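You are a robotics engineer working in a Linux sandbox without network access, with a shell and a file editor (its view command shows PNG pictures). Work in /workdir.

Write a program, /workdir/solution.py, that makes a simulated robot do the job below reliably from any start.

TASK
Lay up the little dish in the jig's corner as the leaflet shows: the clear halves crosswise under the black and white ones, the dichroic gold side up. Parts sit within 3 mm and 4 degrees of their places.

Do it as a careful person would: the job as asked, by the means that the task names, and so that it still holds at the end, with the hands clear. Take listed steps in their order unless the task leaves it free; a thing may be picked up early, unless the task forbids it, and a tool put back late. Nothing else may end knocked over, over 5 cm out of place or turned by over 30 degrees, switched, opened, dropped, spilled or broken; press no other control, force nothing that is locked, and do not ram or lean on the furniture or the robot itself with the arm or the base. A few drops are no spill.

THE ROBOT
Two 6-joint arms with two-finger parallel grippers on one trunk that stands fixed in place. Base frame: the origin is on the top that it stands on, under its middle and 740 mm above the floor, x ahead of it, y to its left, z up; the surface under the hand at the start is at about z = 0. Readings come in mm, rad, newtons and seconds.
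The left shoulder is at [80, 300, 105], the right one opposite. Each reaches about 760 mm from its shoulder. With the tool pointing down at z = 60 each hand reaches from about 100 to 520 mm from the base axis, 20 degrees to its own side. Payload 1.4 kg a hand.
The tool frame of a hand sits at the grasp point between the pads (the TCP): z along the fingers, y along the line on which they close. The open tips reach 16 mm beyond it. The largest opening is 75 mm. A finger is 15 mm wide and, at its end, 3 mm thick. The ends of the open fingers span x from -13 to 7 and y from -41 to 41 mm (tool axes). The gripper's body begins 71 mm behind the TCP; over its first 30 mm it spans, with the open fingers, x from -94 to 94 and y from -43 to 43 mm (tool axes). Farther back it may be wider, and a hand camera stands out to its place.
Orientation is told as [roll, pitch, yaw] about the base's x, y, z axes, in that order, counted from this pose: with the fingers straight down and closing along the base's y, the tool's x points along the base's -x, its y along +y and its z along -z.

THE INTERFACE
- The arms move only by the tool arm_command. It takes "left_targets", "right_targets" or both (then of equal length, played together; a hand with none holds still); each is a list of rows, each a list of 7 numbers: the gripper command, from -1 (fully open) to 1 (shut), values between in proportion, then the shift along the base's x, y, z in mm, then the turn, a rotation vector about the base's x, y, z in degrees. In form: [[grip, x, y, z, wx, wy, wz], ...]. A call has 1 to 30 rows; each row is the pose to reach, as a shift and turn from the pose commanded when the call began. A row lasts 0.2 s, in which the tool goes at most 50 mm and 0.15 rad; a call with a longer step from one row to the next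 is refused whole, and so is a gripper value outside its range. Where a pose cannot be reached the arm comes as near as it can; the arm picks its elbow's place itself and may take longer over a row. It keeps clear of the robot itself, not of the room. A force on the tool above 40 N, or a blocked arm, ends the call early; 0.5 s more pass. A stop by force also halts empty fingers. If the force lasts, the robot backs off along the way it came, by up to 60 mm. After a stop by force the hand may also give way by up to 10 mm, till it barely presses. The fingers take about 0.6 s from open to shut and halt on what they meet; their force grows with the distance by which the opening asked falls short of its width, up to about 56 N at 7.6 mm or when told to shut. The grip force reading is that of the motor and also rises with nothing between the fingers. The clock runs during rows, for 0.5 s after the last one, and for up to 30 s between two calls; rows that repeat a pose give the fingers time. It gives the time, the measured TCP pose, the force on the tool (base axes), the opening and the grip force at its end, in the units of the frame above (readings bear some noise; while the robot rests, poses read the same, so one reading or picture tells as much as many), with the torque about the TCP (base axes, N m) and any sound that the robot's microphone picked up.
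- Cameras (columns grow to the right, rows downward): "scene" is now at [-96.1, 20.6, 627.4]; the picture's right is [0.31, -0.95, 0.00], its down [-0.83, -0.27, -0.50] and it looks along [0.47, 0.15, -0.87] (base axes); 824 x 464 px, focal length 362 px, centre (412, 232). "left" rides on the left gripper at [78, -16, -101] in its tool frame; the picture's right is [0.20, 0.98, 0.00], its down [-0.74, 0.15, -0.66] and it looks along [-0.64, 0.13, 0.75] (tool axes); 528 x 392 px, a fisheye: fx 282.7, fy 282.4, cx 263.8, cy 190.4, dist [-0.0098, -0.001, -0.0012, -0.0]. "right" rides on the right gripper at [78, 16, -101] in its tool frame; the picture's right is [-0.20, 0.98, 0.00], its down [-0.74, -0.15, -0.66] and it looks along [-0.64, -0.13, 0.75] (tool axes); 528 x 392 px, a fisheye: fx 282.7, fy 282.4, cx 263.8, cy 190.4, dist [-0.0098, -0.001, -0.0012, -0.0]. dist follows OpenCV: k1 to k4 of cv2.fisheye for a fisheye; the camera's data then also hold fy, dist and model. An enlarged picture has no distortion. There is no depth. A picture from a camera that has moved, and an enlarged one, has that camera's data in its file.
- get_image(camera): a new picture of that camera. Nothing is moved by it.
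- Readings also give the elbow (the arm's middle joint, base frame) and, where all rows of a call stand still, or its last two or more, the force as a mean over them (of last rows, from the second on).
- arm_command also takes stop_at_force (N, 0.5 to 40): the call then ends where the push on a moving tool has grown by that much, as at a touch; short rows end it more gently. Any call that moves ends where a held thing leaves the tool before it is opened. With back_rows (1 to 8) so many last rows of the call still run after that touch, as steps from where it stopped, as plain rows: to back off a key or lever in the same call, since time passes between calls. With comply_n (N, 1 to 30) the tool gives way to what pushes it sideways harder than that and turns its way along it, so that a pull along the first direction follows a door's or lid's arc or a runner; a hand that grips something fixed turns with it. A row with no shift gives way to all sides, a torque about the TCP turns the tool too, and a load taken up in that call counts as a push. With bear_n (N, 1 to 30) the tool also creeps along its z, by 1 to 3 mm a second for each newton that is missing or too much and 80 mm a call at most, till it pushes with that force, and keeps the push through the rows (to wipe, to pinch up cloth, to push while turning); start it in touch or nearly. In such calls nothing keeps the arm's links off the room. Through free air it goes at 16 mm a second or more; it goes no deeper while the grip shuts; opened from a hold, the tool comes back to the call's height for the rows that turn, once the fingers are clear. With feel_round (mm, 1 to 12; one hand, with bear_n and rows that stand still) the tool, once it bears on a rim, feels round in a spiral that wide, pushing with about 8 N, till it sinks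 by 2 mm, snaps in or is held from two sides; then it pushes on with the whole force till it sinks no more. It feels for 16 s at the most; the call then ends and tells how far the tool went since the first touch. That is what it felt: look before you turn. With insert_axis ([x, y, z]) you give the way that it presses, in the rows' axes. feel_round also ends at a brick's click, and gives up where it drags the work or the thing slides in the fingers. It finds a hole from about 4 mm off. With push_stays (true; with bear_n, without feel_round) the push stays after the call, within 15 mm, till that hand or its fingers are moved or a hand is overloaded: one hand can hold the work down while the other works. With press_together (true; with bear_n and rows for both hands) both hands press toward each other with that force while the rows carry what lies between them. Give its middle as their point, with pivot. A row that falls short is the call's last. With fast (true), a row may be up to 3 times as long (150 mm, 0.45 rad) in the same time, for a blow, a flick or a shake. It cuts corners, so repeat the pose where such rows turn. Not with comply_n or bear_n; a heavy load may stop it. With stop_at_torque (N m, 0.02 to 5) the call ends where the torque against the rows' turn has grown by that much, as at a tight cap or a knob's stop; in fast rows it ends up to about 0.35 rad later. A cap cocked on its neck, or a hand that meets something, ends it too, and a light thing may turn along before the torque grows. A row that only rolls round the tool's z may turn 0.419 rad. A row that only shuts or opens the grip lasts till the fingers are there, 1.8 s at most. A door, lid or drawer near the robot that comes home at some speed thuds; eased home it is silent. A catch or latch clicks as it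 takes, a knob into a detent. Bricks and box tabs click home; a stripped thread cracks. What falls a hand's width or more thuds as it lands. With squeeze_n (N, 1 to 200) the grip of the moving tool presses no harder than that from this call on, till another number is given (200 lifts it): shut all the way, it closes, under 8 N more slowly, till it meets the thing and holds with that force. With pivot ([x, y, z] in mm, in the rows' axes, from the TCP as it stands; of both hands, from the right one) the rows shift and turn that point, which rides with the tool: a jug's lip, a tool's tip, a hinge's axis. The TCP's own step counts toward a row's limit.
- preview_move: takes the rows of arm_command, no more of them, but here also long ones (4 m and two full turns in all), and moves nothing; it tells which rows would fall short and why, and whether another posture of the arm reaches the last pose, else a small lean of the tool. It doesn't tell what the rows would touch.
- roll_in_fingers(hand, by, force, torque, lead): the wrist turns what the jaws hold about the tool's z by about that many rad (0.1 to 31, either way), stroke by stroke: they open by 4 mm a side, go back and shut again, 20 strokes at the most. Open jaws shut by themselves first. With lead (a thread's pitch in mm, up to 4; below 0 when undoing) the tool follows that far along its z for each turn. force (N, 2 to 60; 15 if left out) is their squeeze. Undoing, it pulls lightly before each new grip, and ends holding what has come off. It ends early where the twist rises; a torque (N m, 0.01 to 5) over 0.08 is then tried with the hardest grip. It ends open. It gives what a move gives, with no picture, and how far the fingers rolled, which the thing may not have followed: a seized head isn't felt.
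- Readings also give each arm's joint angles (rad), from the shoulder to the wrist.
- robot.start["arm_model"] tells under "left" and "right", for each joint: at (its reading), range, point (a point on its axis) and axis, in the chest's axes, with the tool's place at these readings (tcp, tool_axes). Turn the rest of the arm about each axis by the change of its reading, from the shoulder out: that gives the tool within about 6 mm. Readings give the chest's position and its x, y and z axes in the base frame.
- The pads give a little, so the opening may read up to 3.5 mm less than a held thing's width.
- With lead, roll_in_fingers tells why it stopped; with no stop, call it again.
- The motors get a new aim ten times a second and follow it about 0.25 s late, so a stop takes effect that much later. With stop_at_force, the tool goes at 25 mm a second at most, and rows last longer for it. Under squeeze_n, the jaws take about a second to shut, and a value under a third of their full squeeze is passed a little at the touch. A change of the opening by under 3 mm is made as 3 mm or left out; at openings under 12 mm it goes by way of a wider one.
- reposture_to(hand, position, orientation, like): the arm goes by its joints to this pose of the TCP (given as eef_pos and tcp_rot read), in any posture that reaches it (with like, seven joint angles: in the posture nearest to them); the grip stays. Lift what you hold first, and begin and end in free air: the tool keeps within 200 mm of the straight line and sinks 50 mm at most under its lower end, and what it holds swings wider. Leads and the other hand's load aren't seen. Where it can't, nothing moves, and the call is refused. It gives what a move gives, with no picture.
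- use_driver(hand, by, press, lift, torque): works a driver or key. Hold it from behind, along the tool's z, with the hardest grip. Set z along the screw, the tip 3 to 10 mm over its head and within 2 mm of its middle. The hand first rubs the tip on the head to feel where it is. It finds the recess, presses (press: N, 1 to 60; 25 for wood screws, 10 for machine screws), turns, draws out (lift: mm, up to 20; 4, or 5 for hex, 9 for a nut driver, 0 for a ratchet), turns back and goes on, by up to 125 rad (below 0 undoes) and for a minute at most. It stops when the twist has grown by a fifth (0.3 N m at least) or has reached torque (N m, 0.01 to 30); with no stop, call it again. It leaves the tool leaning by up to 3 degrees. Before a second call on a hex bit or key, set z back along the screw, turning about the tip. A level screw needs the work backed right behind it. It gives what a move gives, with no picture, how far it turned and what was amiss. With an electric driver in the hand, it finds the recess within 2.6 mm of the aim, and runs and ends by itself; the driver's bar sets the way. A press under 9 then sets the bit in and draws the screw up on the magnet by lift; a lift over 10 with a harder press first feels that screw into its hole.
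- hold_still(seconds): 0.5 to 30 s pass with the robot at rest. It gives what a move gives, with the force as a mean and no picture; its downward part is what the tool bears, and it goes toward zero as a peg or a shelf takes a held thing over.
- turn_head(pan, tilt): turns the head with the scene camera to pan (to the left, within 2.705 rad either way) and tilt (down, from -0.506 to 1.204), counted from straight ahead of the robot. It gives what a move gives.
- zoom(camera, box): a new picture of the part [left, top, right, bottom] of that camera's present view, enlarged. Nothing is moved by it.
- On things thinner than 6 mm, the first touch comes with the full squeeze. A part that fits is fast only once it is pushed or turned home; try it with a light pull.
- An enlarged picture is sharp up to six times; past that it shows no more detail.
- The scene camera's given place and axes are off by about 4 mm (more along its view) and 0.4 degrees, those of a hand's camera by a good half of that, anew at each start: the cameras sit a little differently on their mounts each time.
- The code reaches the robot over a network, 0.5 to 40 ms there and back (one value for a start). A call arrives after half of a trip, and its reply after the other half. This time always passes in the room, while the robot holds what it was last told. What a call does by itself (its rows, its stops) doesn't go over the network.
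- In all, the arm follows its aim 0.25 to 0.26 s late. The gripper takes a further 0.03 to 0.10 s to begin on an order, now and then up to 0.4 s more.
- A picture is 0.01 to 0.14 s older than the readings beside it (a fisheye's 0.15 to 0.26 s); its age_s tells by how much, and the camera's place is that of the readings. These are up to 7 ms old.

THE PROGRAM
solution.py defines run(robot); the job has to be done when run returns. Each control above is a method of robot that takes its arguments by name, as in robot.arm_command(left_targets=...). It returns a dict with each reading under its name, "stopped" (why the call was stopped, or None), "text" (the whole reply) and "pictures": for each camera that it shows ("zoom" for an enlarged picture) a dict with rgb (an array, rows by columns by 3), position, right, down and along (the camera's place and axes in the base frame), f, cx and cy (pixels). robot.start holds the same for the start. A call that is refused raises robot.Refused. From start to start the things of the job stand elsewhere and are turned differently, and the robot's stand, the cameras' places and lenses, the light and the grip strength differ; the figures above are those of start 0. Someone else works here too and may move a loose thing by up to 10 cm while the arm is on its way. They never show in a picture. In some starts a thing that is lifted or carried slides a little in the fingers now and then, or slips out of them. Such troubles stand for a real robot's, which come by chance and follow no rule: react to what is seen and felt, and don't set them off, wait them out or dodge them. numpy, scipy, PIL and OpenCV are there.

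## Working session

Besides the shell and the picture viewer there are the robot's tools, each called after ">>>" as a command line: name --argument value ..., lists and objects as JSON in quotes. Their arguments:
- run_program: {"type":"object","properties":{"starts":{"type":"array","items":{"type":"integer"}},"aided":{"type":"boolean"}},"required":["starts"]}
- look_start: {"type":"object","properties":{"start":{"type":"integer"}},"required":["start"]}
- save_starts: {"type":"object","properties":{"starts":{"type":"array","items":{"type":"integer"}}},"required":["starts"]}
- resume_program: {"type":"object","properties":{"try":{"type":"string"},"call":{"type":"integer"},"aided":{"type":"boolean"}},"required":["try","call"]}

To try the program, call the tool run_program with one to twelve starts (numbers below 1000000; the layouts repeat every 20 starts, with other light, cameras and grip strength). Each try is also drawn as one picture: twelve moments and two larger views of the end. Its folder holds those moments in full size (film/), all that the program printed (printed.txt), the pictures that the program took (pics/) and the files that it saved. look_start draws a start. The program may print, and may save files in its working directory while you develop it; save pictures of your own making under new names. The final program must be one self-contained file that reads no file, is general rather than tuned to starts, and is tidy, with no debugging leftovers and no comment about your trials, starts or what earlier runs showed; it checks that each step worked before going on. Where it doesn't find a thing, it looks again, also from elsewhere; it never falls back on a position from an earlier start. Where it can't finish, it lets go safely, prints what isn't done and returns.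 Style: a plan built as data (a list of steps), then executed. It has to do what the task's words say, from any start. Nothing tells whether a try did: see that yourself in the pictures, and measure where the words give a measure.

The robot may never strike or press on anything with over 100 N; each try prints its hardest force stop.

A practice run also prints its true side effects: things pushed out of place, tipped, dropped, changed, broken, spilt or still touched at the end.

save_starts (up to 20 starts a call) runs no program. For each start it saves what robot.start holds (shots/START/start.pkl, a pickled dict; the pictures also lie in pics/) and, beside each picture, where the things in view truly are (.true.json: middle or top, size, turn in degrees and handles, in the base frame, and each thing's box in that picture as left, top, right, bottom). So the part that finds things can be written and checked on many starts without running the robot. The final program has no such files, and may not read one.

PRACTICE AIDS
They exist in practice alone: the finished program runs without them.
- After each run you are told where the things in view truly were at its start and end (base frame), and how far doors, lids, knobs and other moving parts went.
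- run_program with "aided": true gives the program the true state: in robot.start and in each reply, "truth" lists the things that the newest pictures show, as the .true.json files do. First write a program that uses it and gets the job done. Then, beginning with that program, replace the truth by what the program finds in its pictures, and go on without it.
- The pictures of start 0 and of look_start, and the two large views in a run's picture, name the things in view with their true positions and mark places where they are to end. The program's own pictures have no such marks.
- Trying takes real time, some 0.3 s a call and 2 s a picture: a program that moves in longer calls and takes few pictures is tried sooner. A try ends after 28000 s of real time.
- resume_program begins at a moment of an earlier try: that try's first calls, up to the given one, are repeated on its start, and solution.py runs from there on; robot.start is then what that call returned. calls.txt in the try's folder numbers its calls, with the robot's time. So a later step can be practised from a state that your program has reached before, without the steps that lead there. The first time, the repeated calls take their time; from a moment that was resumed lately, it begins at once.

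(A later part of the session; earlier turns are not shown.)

```bash
cd /workdir && ls && wc -l src/* && cat build.py && cat src/70_job.py
```

```text
build.py
dev
pics
runs
shots
solution.py
src
src_bak_013
start0
   15 src/00_head.py
  222 src/10_geometry.py
  116 src/20_fixtures.py
   95 src/25_survey.py
   65 src/30_kinematics.py
  188 src/40_arm.py
  266 src/50_pieces.py
  193 src/55_bench.py
  300 src/60_work.py
  170 src/70_job.py
 1630 total
import glob,sys
mode=sys.argv[1] if len(sys.argv)>1 else 'dev'
s=''.join(open(f).read().rstrip('\n')+'\n\n\n' for f in sorted(glob.glob('/workdir/src/[0-7]*.py'))).rstrip('\n')+'\n'
if mode=='final': s=''.join(l for l in s.splitlines(True) if not l.rstrip().endswith('#DEV'))
else: s+='\n'+(open(mode).read() if mode!='dev' else '')+'\n'+open('/workdir/dev/hook.py').read()
compile(s,'solution.py','exec');open('/workdir/solution.py','w').write(s);print(len(s.splitlines()),'lines')
# ---------------------------------------------------------------- the job

@dataclass(eq=False)
class Step:
    """A piece and its place in the jig's frame: x, y, yaw and the height of its underside."""
    kind: Kind
    place: tuple
    piece: Piece = None
    tries: int = 0


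def make_plan():
    """The leaflet's steps, in its order."""
    base, top, trim = PAPER_TOP, PAPER_TOP + 3, PAPER_TOP + 6
    return [Step(CLEAR, (50, -25, 0, base)), Step(CLEAR, (50, -75, 0, base)),
            Step(BLACK, (25, -50, 90, top)), Step(WHITE, (75, -50, 90, top)),
            Step(BROAD, (25, -14, 0, trim)), Step(SLIM, (25, -88, 0, trim)),
            Step(OBLONG, (25, -41, 0, trim)), Step(SQUARE, (25, -68, 0, trim)),
            Step(PEBBLE, (75, -25, 0, trim)), Step(PEBBLE, (75, -75, 0, trim))]


OUTWARD = np.array([[1.0, 0, 0], [0, -1.0, 0]])  # away from each of the two fences, in the jig's frame
PLAY = flat(0.4, -0.4)  # the places begin this far from the fences
SIDE_ROOM, END_ROOM = 9.0, 6.0  # a half is laid down this far from its place, for the fingers, then pushed home
MOST_TRIES, MOST_ACTIONS = 12, 60


class Job:
    """Carries out a plan: after every action it looks at the jig and takes up the first step that isn't done."""

    def __init__(self, robot, plan):
        self.plan = plan
        for step in plan:
            step.piece = Piece(step.kind)
        self.bench = Bench(robot, [step.piece for step in plan])
        self.worker = Worker(self.bench)

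    def error(self, step):
        """The piece's offsets from its place: away from each fence, in height, and in yaw."""
        T = inverse(self.bench.jig.pose @ PLAY) @ step.piece.pose
        shift = T[:3, 3] - flat(*step.place)[:3, 3]
        offsets = OUTWARD @ shift
        if step.kind.is_half:  # the fences let it come no nearer
            offsets = np.where(offsets > -3.5, np.maximum(offsets, 0), offsets)
        return offsets, shift[2], 0 if step.kind.is_round else wrap(yaw_of(T) - step.place[2], step.kind.period)

    def is_level(self, step):
        return step.piece.pose is not None and abs(self.error(step)[1]) < 1.5 and tilt_of(step.piece.pose) < 2.5

    def is_done(self, step):
        if not self.is_level(step):
            return False
        offsets, _, yaw = self.error(step)
        near, straight = (2.8, 3.5) if step.tries > 3 else (2.0, 2.5) if step.kind.is_half else (2.5, 3.0)
        return norm(offsets) < near and abs(yaw) < straight

    def can_slide_home(self, step):
        if not (step.kind.is_half and self.is_level(step)):
            return False
        offsets, _, yaw = self.error(step)
        return offsets.min() >= 0 and offsets.max() < 65 and abs(yaw) < 15

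    def share_out(self):
        """Of two like pieces, the earlier step gets the one that is nearer to being in place."""
        for first, second in combinations(self.plan, 2):
            if first.kind == second.kind and not self.is_done(first):
                costs = []
                for _ in range(2):
                    known = first.piece.pose is not None
                    costs.append((not known, not self.can_slide_home(first), known and norm(self.error(first)[0])))
                    first.piece, second.piece = second.piece, first.piece
                if costs[1] < costs[0] and not (self.is_done(second) and not second.kind.is_half):
                    first.piece, second.piece = second.piece, first.piece

    def slide_home(self, step):
        """Pushes a half into the corner: sideways, by way of its neighbour if that is laid, then lengthwise.

        Returns whether there was room for the push that it needed most."""
        sideways, worst = int(step.place[2] == 0), self.error(step)[0].argmax()
        outer = [s for s in self.plan if s.place[3] == step.place[3] and self.can_slide_home(s)][-1]
        for pushed, axis in ((outer, sideways), (step, 1 - sideways)):
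            offsets, _, yaw = self.error(pushed)
            if self.worker.push(pushed.piece, self.bench.jig.pose[:3, :3] @ OUTWARD[axis], offsets[axis]):
                if self.error(pushed)[0][axis] < 1:
                    pushed.piece.pose = pushed.piece.pose @ flat(0, 0, -yaw)
                if pushed is not step:
                    step.piece.pose = pose(position=-self.error(step)[0][axis] * self.bench.jig.pose[:3, :3] @ OUTWARD[axis]) @ step.piece.pose
            elif axis == worst:
                return False
        return True

    def landing(self, step):
        """Where a piece is laid down."""
        room = ((END_ROOM, SIDE_ROOM) if step.place[2] == 0 else (SIDE_ROOM, END_ROOM)) if step.kind.is_half else (0, 0)
        return self.bench.jig.pose @ PLAY @ pose(position=np.array(room) @ OUTWARD) @ flat(*step.place)

    def obstacle(self, step):
        """A piece that has to go before this step's piece can be carried to its place, or None."""
        later = [s.piece for s in self.plan[self.plan.index(step) + 1:] if s.piece.pose is not None]
        grown = np.add(step.kind.size[:2], (4, 14) if step.kind.is_half else 2)
        spots = carry(self.landing(step), footprint(*grown, 3))
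        found = next((piece for piece in later if height_map([piece.block], spots).max() > step.place[3] + 1), step.piece)
        for _ in self.plan:
            found = next((piece for piece in self.bench.others(found) if piece.lies_on(found)), found)
        return None if found is step.piece else found

    def advance(self, step):
        """Does the next thing that brings a step's piece nearer to its place."""
        worker, piece = self.worker, step.piece
        if piece.pose is None:
            self.bench.locate(piece)
            if piece.pose is None:
                step.tries += MOST_TRIES // 2
                raise Trouble(f"the {step.kind.name} can't be found")
        elif not (self.can_slide_home(step) and self.slide_home(step)):
            obstacle, target = self.obstacle(step), self.landing(step)
            if obstacle:
                piece, grasp = obstacle, worker.plan_aside(obstacle)
            else:
                grasp = worker.plan_carry(piece, piece.pose, target) or worker.plan_aside(piece, target)
            if grasp is None:
                raise Trouble(f"there is no way to take the {piece.kind.name}")
            worker.carry_piece(piece, grasp)

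    def recover(self, piece):
        self.worker.let_go()
        self.bench.survey()
        self.bench.locate(piece)

    def undone(self):
        return [step for step in self.plan if not (self.bench.fixtures and self.is_done(step))]

    def execute(self):
        self.bench.survey()
        self.bench.take_stock()
        troubled = None
        for _ in range(MOST_ACTIONS):
            step = None
            try:
                if troubled:
                    self.recover(troubled.piece)
                troubled = None
                self.bench.inspect()
                self.share_out()
                step = next(iter(self.undone()), None)
                note("state", errors=[(s.kind.name[:3], *np.round(self.error(s)[0], 1).tolist(), round(float(self.error(s)[2]), 1)) for s in self.plan if s.piece.pose is not None and norm(self.error(s)[0]) < 40])  #DEV
                if step is None or step.tries >= MOST_TRIES:
                    return
                step.tries += 1
                self.advance(step)
            except Trouble as trouble:
                print(f"Starting over with this step: {trouble}.")
                note("TROUBLE", why=str(trouble))  #DEV
                troubled = step or troubled or self.plan[0]

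    def finish(self):
        for action in (self.worker.let_go, *(arm.park for arm in self.bench.arms)):
            with suppress(Trouble):
                action()


def run(robot):
    job = Job(robot, make_plan())
    try:
        job.execute()
    except Trouble as trouble:
        print(f"Stopping: {trouble}.")
    job.finish()
    undone = job.undone()
    print("Not in place: " + ", ".join(step.kind.name for step in undone) + "." if undone else "The dish is laid up.")
```

```bash
cd /workdir && cat src/60_work.py
```

```text
# ---------------------------------------------------------------- handling the pieces

SQUEEZE = 15.0
FINGER_END = FINGER[0][2]  # a finger's thickness at its end
LEANS = (0, 8, -8, 16, -16)  # leaning the hand about its closing line adds reach
WIDE_GAP, NARROW_GAP, RELEASE_GAP = 8.0, 3.5, 3.0  # from each open finger to the piece
PUSH_OPENING, PUSH_GAP, OVERTRAVEL = 14.0, 4.5, 2.5
SHALLOWEST = 2.1  # with the fingertips higher than this over a piece's underside, the grip is unsafe


@dataclass(frozen=True)
class Footing:
    """What is under the fingertips: how high over it they go, and how far below and above that they may be."""
    height: float
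    window: tuple


AIR, FIRM = Footing(0.0, (-1.3, 0.9)), Footing(0.5, (-1.2, 1.2))
GLASS = Footing(1.3, (-0.5, 0.5))  # fingers that rub on loose glass drag it along


def hand_over(frame, lean):
    """The fingertips closing along a frame's y, leaning, with their lowest corner in its x-y plane."""
    lean = np.radians(lean)
    return frame @ pose(turn([0, -lean, 0]) @ TOOL_DOWN, (0, 0, 5 * abs(np.sin(lean))))


def lowest(hand, opening):
    """The height of the fingertips' lowest corner."""
    corners = np.vstack([finger(opening, side, FINGER[:1]) for side in (-1, 1)]) + [0, 0, PAD_OVERHANG]
    return carry(hand, corners)[:, 2].min()


@dataclass
class Grasp:
    """A way to carry a piece: the hand's pose in the piece's frame, and that frame at both ends."""
    arm: Arm
    hand: np.ndarray
    width: float
    gap: float
    footing: Footing
    source: np.ndarray
    target: np.ndarray

    @property
    def is_short(self):
        """Whether the piece only has to be set right where it lies."""
        step = gap(self.target, self.source)
        return norm(step[:2]) < 9 and abs(step[2]) < 1 and norm(step[3:]) < 20


@dataclass
class Load:
    """A piece in the fingers; held is its pose in the frame of the fingertips."""
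    piece: Piece
    held: np.ndarray
    width: float


class Worker:
    def __init__(self, bench):
        self.bench = bench

    # ---- choosing how

    def floor(self, piece, frame, opening, room):
        """How far things stand above a frame's x-y plane, and the footing that they give, where fingers sweep
        that close along its y from room further out."""
        reach = opening / 2 + np.linspace(1.5, room + FINGER_END, 6)
        points = carry(frame, box_corners((-6, 0, 6), (*-reach, *reach), (0,)))
        firm, floor = ((height_map(blocks, points) - points[:, 2]).max() for blocks in (self.bench.fixed, self.bench.blocks(piece)))
        return floor, AIR if floor < -2 else GLASS if floor > firm else FIRM

    def ease(self, arm, hand):
        """How well an arm reaches a pose and sees its landmark from there; None where it doesn't reach."""
        if norm((hand[:3, 3] - arm.linkage.base)[:2]) > 540:
            return None
        room = min(arm.linkage.room(raised(hand, height)) for height in (0, 45))
        fixture = self.bench.nearest(hand[:3, 3])[0]
        rays = carry(inverse(hand @ arm.mount) @ fixture.pose, fixture.edges[:, :3])
        return (rays[:, 2] > 0.72 * norm(rays)).mean() + 3 * min(room, 0.2) if room > 0.02 else None

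    def best(self, arm, options):
        """Of (hand pose, anything) pairs the one that an arm does most easily, after its ease."""
        rated = [(self.ease(arm, hand), hand, extra) for hand, extra in options]
        return max((r for r in rated if r[0] is not None), key=lambda r: r[0], default=None)

    def plan_carry(self, piece, source, target):
        """The plainest grasp with room for the fingers at both ends, or None."""
        kind = piece.kind
        shifts = (0, 15, -15, 30, -30) if kind.is_half else (0, 10, -10) if kind.size[0] > 35 else (0,)
        grips = [(shift, 0, kind.size[1]) for shift in shifts] + [(0, 90, kind.size[0])] * (kind.period == 180 and not kind.is_half)
        turns = [flat(0, 0, angle) for angle in range(0, 360, kind.period)]
        for (shift, angle, width), gap_, lean in sorted(product(grips, (WIDE_GAP, NARROW_GAP), LEANS), key=lambda o: (
                abs(o[0][0]) / 6 + o[0][1] / 45 + (WIDE_GAP - o[1]) / 2 + abs(o[2]) / 10)):
            grip, starts, ends = flat(shift, 0, angle), [], []
            for T in turns:
                floor, footing = self.floor(piece, source @ T @ grip, width, gap_)
                if floor < 1 and (footing, gap_) != (GLASS, WIDE_GAP):
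                    starts.append((hand_over(source @ T @ raised(grip, max(floor, 0) + footing.height), lean), (source @ T, footing)))
                if self.floor(piece, target @ T @ grip, width, RELEASE_GAP)[0] < 1.3:
                    ends.append((hand_over(target @ T @ grip, lean), target @ T))
            rated = [(arm, self.best(arm, starts), self.best(arm, ends)) for arm in self.bench.arms]
            rated = [r for r in rated if r[1] and r[2]]
            if rated:
                arm, (_, hand, (start, footing)), (_, _, end) = max(rated, key=lambda r: r[1][0] + r[2][0])
                if norm(gap(end, start)[:3]) < 9:  # it only has to be set right: by the least turn
                    end = min((T for _, T in ends), key=lambda T: norm(gap(T, start)))
                note("grasp", name=kind.name, side=arm.side, shift=shift, angle=angle, gap=gap_, lean=lean, foot=footing.height, at=start[:3, 3], to=end[:3, 3])  #DEV
                return Grasp(arm, inverse(start) @ hand, width, gap_, footing, start, end)
        return None

    def plan_aside(self, piece, target=None):
        """A grasp that takes a piece to a free place, from where an arm can take it on to target."""
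        for free_spots in (self.bench.spots_on_rests, self.bench.spots_on_table):
            spots = free_spots(piece.kind)
            reach = np.array([norm(spots - arm.linkage.base) for arm in self.bench.arms])
            far = norm(spots - piece.pose[:3, 3]) if target is None else reach.max(0)
            spots = spots[[k for k in np.argsort(far) if 200 < reach[:, k].min() and far[k] < 450]]
            for spot, yaw in product(spots[:30:3], (0, 90)):
                between = flat(*spot[:2], yaw, spot[2])
                grasp = self.plan_carry(piece, piece.pose, between)
                if grasp and (target is None or self.plan_carry(piece, between, target)):
                    return grasp
        return None

    # ---- moving by sight

    def steer(self, arm, goal, within, window, seen=None):
        """Brings the fingertips to goal(), to within so many mm sideways and into a window (low, high) in height.

        seen(view) may change the goal after each look."""
        def there(slack):
            off = gap(arm.pose, raised(goal(), floor)) / slack
            return norm(off[:2]) < within and window[0] < off[2] < window[1] and norm(off[3:]) < 1.2

        arm.strain, floor = 0.0, 0.0
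        for slack in 1 + np.arange(8) / 10:
            for _ in range(4):
                arm.go(raised(goal(), floor), tries=1, stride=8)
                if there(slack) or arm.strain > 5:
                    break
            view = self.bench.look(arm)
            if seen:
                seen(view)
            note("steer", k=slack, off=gap(arm.pose, raised(goal(), floor)), strain=arm.strain)  #DEV
            if arm.strain > 5:  # the hand has met something
                floor = arm.pose[2, 3] - goal()[2, 3]
                arm.go(raised(arm.pose, arm.strain - 2.5), tries=1)
                if floor > 3 + 2 * np.sqrt(arm.doubt[2, 2]):
                    raise Trouble("something is under the fingers")
            if there(slack):
                return
        raise Trouble("the hand doesn't come to its place")

    def approach(self, arm, hand, height):
        self.bench.arms[arm is self.bench.arms[0]].park()
        arm.travel(raised(hand, height))
        return self.bench.look(arm)

    # ---- picking up and laying down

    def pick(self, piece, grasp):
        arm, bench, footing = grasp.arm, self.bench, grasp.footing
        piece.pose = grasp.source
        radius = 12 if bench.nearest(piece.pose[:3, 3])[0].distance(piece.pose[:3, 3]) < 0 else 35
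        opening = min(75, grasp.width + 2 * grasp.gap)

        def goal():
            return piece.pose @ grasp.hand

        def measure(view):
            if piece.kind == CLEAR and bench.jig.distance(piece.pose[:3, 3]) < 0:
                return  # among the jig's lines only the head makes it out
            sight = bench.sight(piece, view)
            if not (bench.confirm(piece, sight) or bench.search(piece, sight, piece.pose, radius, 12, 0.55)):
                raise Trouble(f"the {piece.kind.name} isn't where it was")
            if norm(gap(piece.pose, grasp.source)) > radius:
                raise Trouble(f"the {piece.kind.name} has moved")

        def check(view):
            pro, contra = bench.sight(piece, view).votes(piece.pose)
            if contra > max(pro, 0.3):
                measure(view)

        arm.set_grip(75)
        measure(self.approach(arm, goal(), 50))
        arm.set_grip(opening)
        for deeper in np.arange(3) * (1.5 if footing == AIR else 0.3):
            self.steer(arm, lambda: raised(goal(), 14), 2.5, (-3, 3), measure)
            self.steer(arm, lambda: raised(goal(), -deeper), 1.2, footing.window, check)
            if footing == FIRM:
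                arm.touch_down()
            arm.set_grip(0, squeeze_n=SQUEEZE)
            arm.set_grip(0)
            off = (inverse(goal()) @ arm.pose)[:3, 3]
            hand = grasp.hand @ pose(position=(off[0], 0, footing.height if footing == FIRM else off[2]))
            note("gripped", name=piece.kind.name, opening=arm.opening, off=off, tips=lowest(hand, grasp.width))  #DEV
            if arm.holds(grasp.width) and (grasp.is_short or lowest(hand, grasp.width) < SHALLOWEST):
                arm.load = Load(piece, inverse(hand), grasp.width)
                return
            arm.set_grip(max(13, opening))
            arm.go(raised(arm.pose, 14), tries=1, stride=5)
        raise Trouble(f"the fingers missed the {piece.kind.name}")

    def measure_load(self, arm, view):
        """Sees how the piece sits in the fingers: it can slide along them and swing about their closing line."""
        load = arm.load
        sight, axes = self.bench.sight(load.piece, view), np.kron(np.eye(2), load.held[:3, :3].T)
        swing, twist = (4, 0.5) if load.piece.kind.is_half else (0.01, 0.01) if load.piece.kind.is_round else (1, 1)
        T = sight.fit(arm.pose @ load.held, axes @ spread(4, 0.7, 0.5, 0.3, swing, twist) @ axes.T)
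        pro, contra = sight.votes(T)
        note("load", name=load.piece.kind.name, pro=pro, contra=contra, d=gap(inverse(arm.pose) @ T, load.held))  #DEV
        if pro > 0.06 and contra < 0.4 * pro:
            load.held = inverse(arm.pose) @ T

    def lay(self, grasp):
        arm, load = grasp.arm, grasp.arm.load

        def goal():
            """Neither the piece nor the fingertips quite touch: fingers that rub would drag the glass below."""
            hand = grasp.target @ inverse(load.held)
            return raised(hand, max(1.0, 2 + grasp.target[2, 3] - lowest(hand, load.width)))

        if grasp.is_short:
            arm.go(raised(arm.pose, 2.5), tries=1)
        else:
            self.measure_load(arm, self.approach(arm, goal(), 30))
            self.steer(arm, lambda: raised(goal(), 8), 2.5, (-3, 3), lambda view: self.measure_load(arm, view))
        in_jig = self.bench.jig.distance(grasp.target[:3, 3]) < 0
        self.steer(arm, goal, 0.8 if in_jig and not load.piece.kind.is_half else 1.5, (-0.8, 1.2))
        self.release(arm)

    def release(self, arm):
        load, T = arm.load, arm.pose @ arm.load.held
        load.piece.pose = load.piece.kind.settled(self.bench.blocks(load.piece), *T[:2, 3], yaw_of(T))
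        arm.load = None
        arm.set_grip(max(13, load.width + 2 * RELEASE_GAP))
        note("released", name=load.piece.kind.name, at=(inverse(self.bench.jig.pose) @ T)[:3, 3], tips=arm.pose[2, 3])  #DEV
        arm.go(raised(arm.pose, 14), tries=1, stride=5)

    def carry_piece(self, piece, grasp):
        self.pick(piece, grasp)
        self.lay(grasp)

    def let_go(self):
        """Sets down what a hand still holds, right where it is, and frees the fingers."""
        for arm in self.bench.arms:
            if arm.load and arm.holds(arm.load.width):
                T, piece = arm.pose @ arm.load.held, arm.load.piece
                resting = piece.kind.settled(self.bench.blocks(piece), *T[:2, 3], yaw_of(T))
                drop = T[2, 3] - carry(resting, slab(piece.kind.size))[:, 2].max()
                if drop > 0 and arm.strain < 2:
                    with suppress(Trouble):
                        arm.go(raised(arm.pose, -drop), tries=1, stride=6)
            if arm.load:
                self.release(arm)

    # ---- pushing

    def plan_push(self, piece, outward):
        """The arm, its pose, the footing and the point for a push on the side of a piece that faces outward, or None."""
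        size, T = piece.kind.size, piece.pose
        depth = min(size[k] / 2 / max(abs(T[:3, k] @ outward), 1e-6) for k in (0, 1))
        side = T[:3, 3] + depth * outward
        side[2] = level_of(T, side)
        frame = flat(*(side + (PUSH_GAP + FINGER_END + PUSH_OPENING / 2) * outward)[:2],
                     np.degrees(np.arctan2(outward[1], outward[0])) + 90, side[2])
        floor, footing = self.floor(piece, frame, PUSH_OPENING - 3, PUSH_GAP - 1.5)
        frame = raised(frame, max(floor, -3) + (1.6 if footing == GLASS else 1.0))
        frame = frame @ nudge([0, 0, 0, -2.0 * (footing == GLASS), 0, 0])  # the idle finger stays off the glass
        for lean in LEANS if floor < 1 else ():
            options = [(hand_over(frame @ flat(0, 0, angle), lean), None) for angle in (0, 180)]
            rated = [(self.best(arm, options), arm) for arm in self.bench.arms]
            rated = [(best[0] + 0.5 * (not arm.parked), arm, best[1]) for best, arm in rated if best]
            if rated:
                return (*max(rated, key=lambda r: r[0])[1:], footing, side)
        return None

    def push(self, piece, outward, way):
        """Slides a piece against outward by up to way. The hand stands still and one opening finger does the
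        pushing, which is far steadier than the arm. Returns whether there was room for the fingers."""
        plan = self.plan_push(piece, outward)
        if plan is None:
            return False
        arm, hand, footing, side = plan
        self.approach(arm, hand, 30)
        arm.set_grip(PUSH_OPENING)
        self.steer(arm, lambda: raised(hand, 9), 2.0, (-3, 3))
        self.steer(arm, lambda: hand, 1.5, footing.window if footing == GLASS else (-1.0, 0.8))
        before = arm.pose[:3, 3]
        ahead = (before - side) @ outward - FINGER_END
        opening = min(75, 2 * (ahead + way + OVERTRAVEL))
        arm.set_grip(opening)
        yielded = max(0, (arm.pose[:3, 3] - before) @ outward)
        note("pushed", name=piece.kind.name, side=arm.side, way=way, tips=lowest(arm.pose, arm.opening), want=opening, got=arm.opening, yielded=yielded)  #DEV
        arm.set_grip(max(PUSH_OPENING, arm.opening - 2 * (yielded + 2)))
        arm.go(raised(arm.pose, 14), tries=1, stride=5)
        piece.pose = pose(position=-min(way, opening / 2 - ahead) * outward) @ piece.pose
        return True
```

```bash
cd /workdir && cat src/00_head.py src/10_geometry.py src/20_fixtures.py
```

```text
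"""Lays up the little glass dish in the jig's corner.

The head camera finds the jig and the two rests. The arms' readings are only rough, so near the work each
hand matches the jig's or a rest's edges in its own camera and steers its fingertips by that.
"""
from contextlib import suppress
from copy import copy
from dataclasses import dataclass
from itertools import combinations, product

import cv2
import numpy as np
from scipy.spatial.transform import Rotation


# ---------------------------------------------------------------- geometry (mm; 4 x 4 poses)

def pose(rotation=np.eye(3), position=(0, 0, 0)):
    T = np.eye(4)
    T[:3, :3], T[:3, 3] = rotation, position
    return T


def turn(vector):
    """Rotation matrix of a rotation vector (rad)."""
    return cv2.Rodrigues(np.asarray(vector, float))[0]


def turn_vector(rotation):
    return Rotation.from_matrix(rotation).as_rotvec()


def flat(x, y, yaw=0.0, z=0.0):
    """A level pose; yaw in degrees."""
    return pose(turn([0, 0, np.radians(yaw)]), (x, y, z))


def yaw_of(T):
    return np.degrees(np.arctan2(T[1, 0], T[0, 0]))


def wrap(angle, period=360.0):
    return (angle + period / 2) % period - period / 2


def inverse(T):
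    return pose(T[:3, :3].T, -T[:3, :3].T @ T[:3, 3])


def carry(T, points):
    return np.asarray(points, float) @ T[:3, :3].T + T[:3, 3]


def nudge(v):
    """The pose of a small shift (v[:3], mm) and turn (v[3:], degrees)."""
    return pose(turn(np.radians(v[3:])), v[:3])


def gap(goal, T):
    """Shift (mm) and turn (degrees) from T to goal, in the axes that both are given in."""
    return np.r_[goal[:3, 3] - T[:3, 3], np.degrees(turn_vector(goal[:3, :3] @ T[:3, :3].T))]


def moved(T, step):
    """T shifted and turned about its own origin; the reverse of gap."""
    return pose(turn(np.radians(step[3:])) @ T[:3, :3], T[:3, 3] + step[:3])


def raised(T, height):
    return pose(T[:3, :3], T[:3, 3] + [0, 0, height])


def norm(v):
    return np.linalg.norm(v, axis=-1)


def box_corners(xs, ys, zs):
    return np.array([(x, y, z) for x in xs for y in ys for z in zs], float)


def spread(*deviations):
    return np.diag(np.square(np.hstack(deviations), dtype=float))


def robust_fit(residuals, prior, scale, start=None, rounds=5):
    """Gauss-Newton with Cauchy weights; prior is the unknowns' covariance about zero.

    Returns the unknowns, the residuals and the unknowns' covariance."""
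    x, pull = np.zeros(len(prior)) if start is None else start, np.linalg.inv(prior)
    for _ in range(rounds):
        r = residuals(x)
        J = np.column_stack([(residuals(x + 0.01 * e) - r) / 0.01 for e in np.eye(len(x))])
        w = 0.1 / (scale ** 2 + r ** 2)
        covariance = np.linalg.inv(J.T @ (J * w[:, None]) + pull)
        x = x - covariance @ (J.T @ (w * r) + pull @ x)
    return x, residuals(x), covariance


# ---------------------------------------------------------------- pictures

def blueness(rgb):
    return (rgb[..., 2] - (rgb[..., 0] + rgb[..., 1]) / 2) / (rgb.sum(-1) + 30)


def ramp(value, low, high):
    return np.clip((value - low) / (high - low), 0, 1)


def blur(image, sigma):
    return cv2.GaussianBlur(image, (0, 0), sigma)


class View:
    """A picture with its lens, its camera's pose and a mask of what isn't hidden."""

    def __init__(self, picture):
        self.rgb = picture["rgb"].astype(np.float32)
        self.focal = np.array([picture["f"], picture.get("fy", picture["f"])])
        self.centre = np.array([picture["cx"], picture["cy"]])
        self.fisheye = picture["dist"] if picture.get("model") == "fisheye" else None
        u, _, vt = np.linalg.svd(np.column_stack([picture[k] for k in ("right", "down", "along")]))
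        self.pose = pose(u @ vt, picture["position"])
        self.free = np.ones(self.rgb.shape[:2], bool)
        if self.fisheye is not None:
            v, u = np.indices(self.free.shape)
            self.free[np.hypot(u - self.centre[0], v - self.centre[1]) > 0.98 * self.focal[0]] = False

    def _stretch(self, angle):
        return 1 + sum(k * angle ** (2 * i + 2) for i, k in enumerate(self.fisheye))

    def pixels(self, points, camera=None):
        p = carry(inverse(self.pose if camera is None else camera), points)
        if self.fisheye is None:
            xy = p[..., :2] / np.maximum(p[..., 2:], 1e-3)
        else:
            r = np.hypot(p[..., 0], p[..., 1]) + 1e-9
            angle = np.minimum(np.arctan2(r, p[..., 2]), 1.5)
            xy = p[..., :2] * (angle * self._stretch(angle) / r)[..., None]
        return xy * self.focal + self.centre

    def rays(self, pixels, camera=None):
        xy = (np.asarray(pixels, float) - self.centre) / self.focal
        r = norm(xy) + 1e-9
        angle = np.arctan(r) if self.fisheye is None else r
        if self.fisheye is not None:
            for _ in range(3):
                angle = r / self._stretch(np.minimum(angle, 1.5))
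        d = np.concatenate([xy * (np.sin(angle) / r)[..., None], np.cos(angle)[..., None]], -1)
        return d @ (self.pose if camera is None else camera)[:3, :3].T

    def covered(self, bodies, margin):
        """The mask of convex bodies, each given by its corners, with a margin in pixels."""
        mask = np.zeros(self.free.shape, np.uint8)
        for corners in bodies:
            i, j = np.triu_indices(len(corners), 1)
            points = np.vstack([corners[i] + t * (corners[j] - corners[i]) for t in (0, 0.25, 0.5, 0.75, 1)])
            hull = cv2.convexHull(np.clip(self.pixels(points), -5000, 5000).round().astype(np.int32))
            cv2.fillConvexPoly(mask, hull, 1)
            cv2.polylines(mask, [hull], True, 1, 2 * margin + 1)
        return mask > 0

    def without(self, mask):
        view = copy(self)
        view.free = self.free & ~mask
        return view

    def shows(self, pixels, border=3):
        h, w = self.free.shape
        inside = (pixels >= border).all(-1) & (pixels < [w - 1 - border, h - 1 - border]).all(-1)
        u, v = np.clip(pixels[..., 0], 0, w - 1), np.clip(pixels[..., 1], 0, h - 1)
        return inside & self.free[v.round().astype(int), u.round().astype(int)]

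    def scale(self, point):
        """Pixels to the millimetre at a point."""
        return self.focal[0] / norm(point - self.pose[:3, 3])

    def on_level(self, rays, z):
        """Where rays from the camera reach the height z."""
        return self.pose[:3, 3] + rays * (z - self.pose[2, 3]) / np.minimum(rays[..., 2:], -1e-3)

    def top_view(self, image, frame, half, grain):
        """The x-y plane of frame, to half (x, y) about its origin: the image and its mask, [row y, column x]."""
        x, y = np.meshgrid(*(np.arange(-int(h / grain), int(h / grain) + 1) * grain for h in half))
        px, per_cell = self.pixels(carry(frame, np.stack([x, y, 0 * x], -1))), grain * self.scale(frame[:3, 3])
        return sample(blur(image, 0.4 * per_cell) if per_cell > 1.3 else image, px), self.shows(px, 1)


def sample(image, pixels):
    q = np.clip(pixels, -10, 10000).astype(np.float32)
    return cv2.remap(image, q[..., 0], q[..., 1], cv2.INTER_LINEAR, borderMode=cv2.BORDER_REPLICATE)


def profiles(image, pixels, normals, offsets, span=1.5):
    """The image's values along each normal, averaged over span pixels to either side."""
    lines, across = pixels[:, None] + offsets[:, None] * normals[:, None], normals[:, None, ::-1] * [1, -1]
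    return np.mean([sample(image, lines + side * across) for side in np.linspace(-span, span, int(span / 0.75) + 1)], 0)


def strongest(strength, offsets, reach):
    """Each row's peak, nearer ones preferred: its offset, its index and its height (zero if it is no peak)."""
    k = np.clip((strength * np.exp(-0.5 * (offsets / reach) ** 2)).argmax(1), 1, len(offsets) - 2)
    a, b, c = (strength[np.arange(len(k)), k + d] for d in (-1, 0, 1))
    between = np.clip(0.5 * (a - c) / np.minimum(a - 2 * b + c, -1e-6), -1, 1)
    return offsets[k] + between * (offsets[1] - offsets[0]), k, b * (b >= a) * (b >= c)


def find_edges(image, pixels, normals, reach, least, lines=False):
    """Near each pixel, the steepest rise along its normal (or the darkest line), and whether it is over least."""
    offsets = np.arange(-reach - 1.5, reach + 1.51, 0.5)
    v = profiles(image, pixels, normals, offsets)
    offset, k, height = strongest((v[:, 6:] + v[:, :-6]) / 2 - v[:, 3:-3] if lines else v[:, 5:-1] - v[:, 1:-5], offsets[3:-3], reach)
    ok = height > least
    if lines:
        ok &= np.abs(v[np.arange(len(k)), k + 6] - v[np.arange(len(k)), k]) < 1.5 * height
    return pixels + offset[:, None] * normals, ok


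def edge_normals(view, edge, camera=None):
    """Pixels of an edge's points (rows of place and direction), with unit normals to their right."""
    px = view.pixels(edge[:, :3], camera)
    t = view.pixels(edge[:, :3] + 0.5 * edge[:, 3:], camera) - px
    return px, (t / (norm(t)[:, None] + 1e-9))[:, ::-1] * [-1, 1]


def outline(view, corners, camera=None, spacing=2.5):
    """Points on the outline of a convex body's picture, with their outward normals in the picture."""
    px = view.pixels(corners, camera)
    ring = cv2.convexHull(px.astype(np.float32), returnPoints=False).ravel()
    edge = []
    for a, b in zip(corners[ring], corners[np.roll(ring, -1)]):
        n = max(1, int(norm(b - a) / spacing))
        edge += [(*(a + (b - a) * (k + 0.5) / n), *((b - a) / norm(b - a))) for k in range(n)]
    edge = np.array(edge)
    at, normals = edge_normals(view, edge, camera)
    return edge[:, :3], normals * np.sign(((at - px.mean(0)) * normals).sum(1))[:, None]


# ---------------------------------------------------------------- the jig and the rests

# Red less blue of each stuff, roughly: it tells which way an edge between two of them rises.
TABLE, WOOD, PAPER, METAL, MAT = -70, 75, 45, 0, 1
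PAPER_TOP, FENCE_TOP, MAT_TOP, RIB_TOP = 12.0, 17.4, 12.0, 19.0
REST_BOXES = [((-135, -62, 0.5), (135, 62, MAT_TOP - 0.2), WOOD), ((-130, -57, MAT_TOP - 0.2), (130, 57, MAT_TOP), MAT)]
# The jig's origin is the fence's inner corner; x runs along one fence, -y along the other.
JIG_BOXES = [((-24.6, -142.5, 0.5), (142.5, 24.6, PAPER_TOP - 0.2), WOOD),
             ((0, -140, PAPER_TOP - 0.2), (140, 0, PAPER_TOP), PAPER),
             ((-21.7, 0, PAPER_TOP - 0.2), (120.5, 21.7, FENCE_TOP), METAL),
             ((-21.7, -120.5, PAPER_TOP - 0.2), (0, 0, FENCE_TOP), METAL)]
JIG_LINES = [((100.8, 0), (100.8, -100.8)), ((0, -100.8), (100.8, -100.8))]
JIG_SCREWS = [(-10.6, 10.6, 17.9), (105.5, 10.6, 17.9), (-10.6, -105.5, 17.9), (132.5, 12.7, 12.3), (-12.7, -132.5, 12.3)]
SCREW_RADIUS = 2.9


def along(a, b, z, spacing=3.0):
    """Points on a level line, each followed by the line's direction."""
    a, b = np.array(a, float), np.array(b, float)
    n = max(2, int(norm(b - a) / spacing))
    return [(*(a + (b - a) * (k + 0.5) / n), z, *((b - a) / norm(b - a)), 0) for k in range(n)]


def around(centre, radius, n):
    """Points on a level circle, each followed by the circle's direction."""
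    angles = np.arange(n) * 2 * np.pi / n
    return [(*(centre + radius * np.array([c, s, 0])), -s, c, 0) for c, s in zip(np.cos(angles), np.sin(angles))]


def round_rectangle(low, high, z, spacing=3.0):
    ring = [low[:2], (high[0], low[1]), high[:2], (low[0], high[1]), low[:2]]
    return [p for a, b in zip(ring, ring[1:]) for p in along(a, b, z, spacing)]


JIG_MARKS = ([p for a, b in JIG_LINES for p in along(a, b, PAPER_TOP)]
             + [p for screw in JIG_SCREWS for p in around(screw, SCREW_RADIUS, 12)])


class Fixture:
    """The jig or a rest: boxes whose edges are matched to a picture."""

    def __init__(self, name, boxes, where, marks=()):
        self.name, self.pose = name, where
        self.low, self.high, self.stuff = (np.array(v, float) for v in zip(*boxes))
        self.edges = np.array([p for low, high in zip(self.low, self.high)
                               for z in (high[2], low[2])[:1 if high[2] - low[2] < 1 else 2]
                               for p in round_rectangle(low, high, z)])
        self.marks = np.reshape(marks, (-1, 6))
        # Blocks that bear the pieces (pose and size). Till the pieces show where the ribs are, one stands for all.
        self.ribs = [(flat(0, 0, z=MAT_TOP), (260, 114, RIB_TOP - MAT_TOP))] if name == "rest" else []

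    @property
    def centre(self):
        return carry(self.pose, (self.low[0] + self.high[0]) / 2)

    def distance(self, point):
        """How far a point is outside the outline, seen from above; negative inside."""
        p = carry(inverse(self.pose), point)[..., :2]
        return np.maximum(self.low[0, :2] - p, p - self.high[0, :2]).max(-1)

    def blocks(self):
        """All its boxes, each as the pose of the underside's middle and a size."""
        boxes = [(flat(*(low + high)[:2] / 2, z=low[2]), high - low) for low, high in zip(self.low, self.high)]
        return [(self.pose @ where, size) for where, size in boxes + self.ribs]

    def _cast(self, origin, rays):
        rays = np.where(np.abs(rays) < 1e-9, 1e-9, rays)[:, None]
        a, b = (self.low - origin) / rays, (self.high - origin) / rays
        enter, leave = np.minimum(a, b).max(-1), np.maximum(a, b).min(-1)
        depth = np.where((enter <= leave) & (enter > 0), enter, np.inf)
        return np.where(np.isfinite(depth.min(1)), self.stuff[depth.argmin(1)], TABLE), depth.min(1)

    def _edges(self, view, camera, outline_only):
        """The edge points that a camera at this pose (in the fixture's frame) should see, their pixels, normals and
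        steps in colour, and which of them stand alone; the others are on the outline against the table."""
        px, normals = edge_normals(view, self.edges, camera)
        keep = view.shows(px, 4)
        points, px, normals = self.edges[keep, :3], px[keep], normals[keep]
        eye = camera[:3, 3]
        far_a, a, b, far_b = (self._cast(eye, view.rays(px + k * normals, camera))[0] for k in (-2.5, -0.2, 0.2, 2.5))
        reach, step = norm(points - eye), b - a
        keep = (self._cast(eye, (points - eye) / reach[:, None])[1] > reach - 0.3) & (np.abs(step) > 25)
        alone = (np.maximum(np.abs(far_a - a), np.abs(far_b - b)) <= 0.3 * np.abs(step)) & (not outline_only)
        keep &= alone | (a == TABLE) | (b == TABLE)
        return points[keep], px[keep], normals[keep] * np.sign(step[keep])[:, None], np.abs(step[keep]), alone[keep]

    def match(self, view, camera_at, prior, reaches, slack=0.8):
        """Fits the unknowns of camera_at(unknowns), the camera's pose in the fixture's frame.

        Returns them, their covariance and how many of the expected edge points agree (count, share)."""
        warmth = blur(view.rgb[..., 0] - view.rgb[..., 2], 0.7)
        lightness = blur(view.rgb.mean(2), 0.5)
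        off_table = -300 * ramp(blueness(blur(view.rgb, 1)), 0.04, 0.12).astype(np.float32)
        x = np.zeros(len(prior))
        for reach in reaches:
            coarse = reach > 5
            points, px, normals, step, alone = self._edges(view, camera_at(x), coarse)
            if len(points) < 12:
                return x, prior, 0, 0.0
            found, ok = find_edges(off_table, px, normals, reach, 50)
            if alone.any():
                found[alone], ok[alone] = find_edges(warmth, px[alone], normals[alone], reach, 0.1 * step[alone])
            points, found, normals, expected = points[ok], found[ok], normals[ok], len(px)
            if len(self.marks) and not coarse:
                px, across = edge_normals(view, self.marks, camera_at(x))
                dark, ok = find_edges(lightness, px, across, reach, 3, lines=True)
                ok &= view.shows(px)
                points, found, normals = (np.vstack([a, b[ok]]) for a, b in
                                          ((points, self.marks[:, :3]), (found, dark), (normals, across)))
                expected += ok.sum()
            x, misses, covariance = robust_fit(
                lambda v: ((view.pixels(points, camera_at(v)) - found) * normals).sum(1), prior, reach / 8, x)
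        count = int((np.abs(misses) < slack).sum())
        return x, covariance, count, count / expected
```

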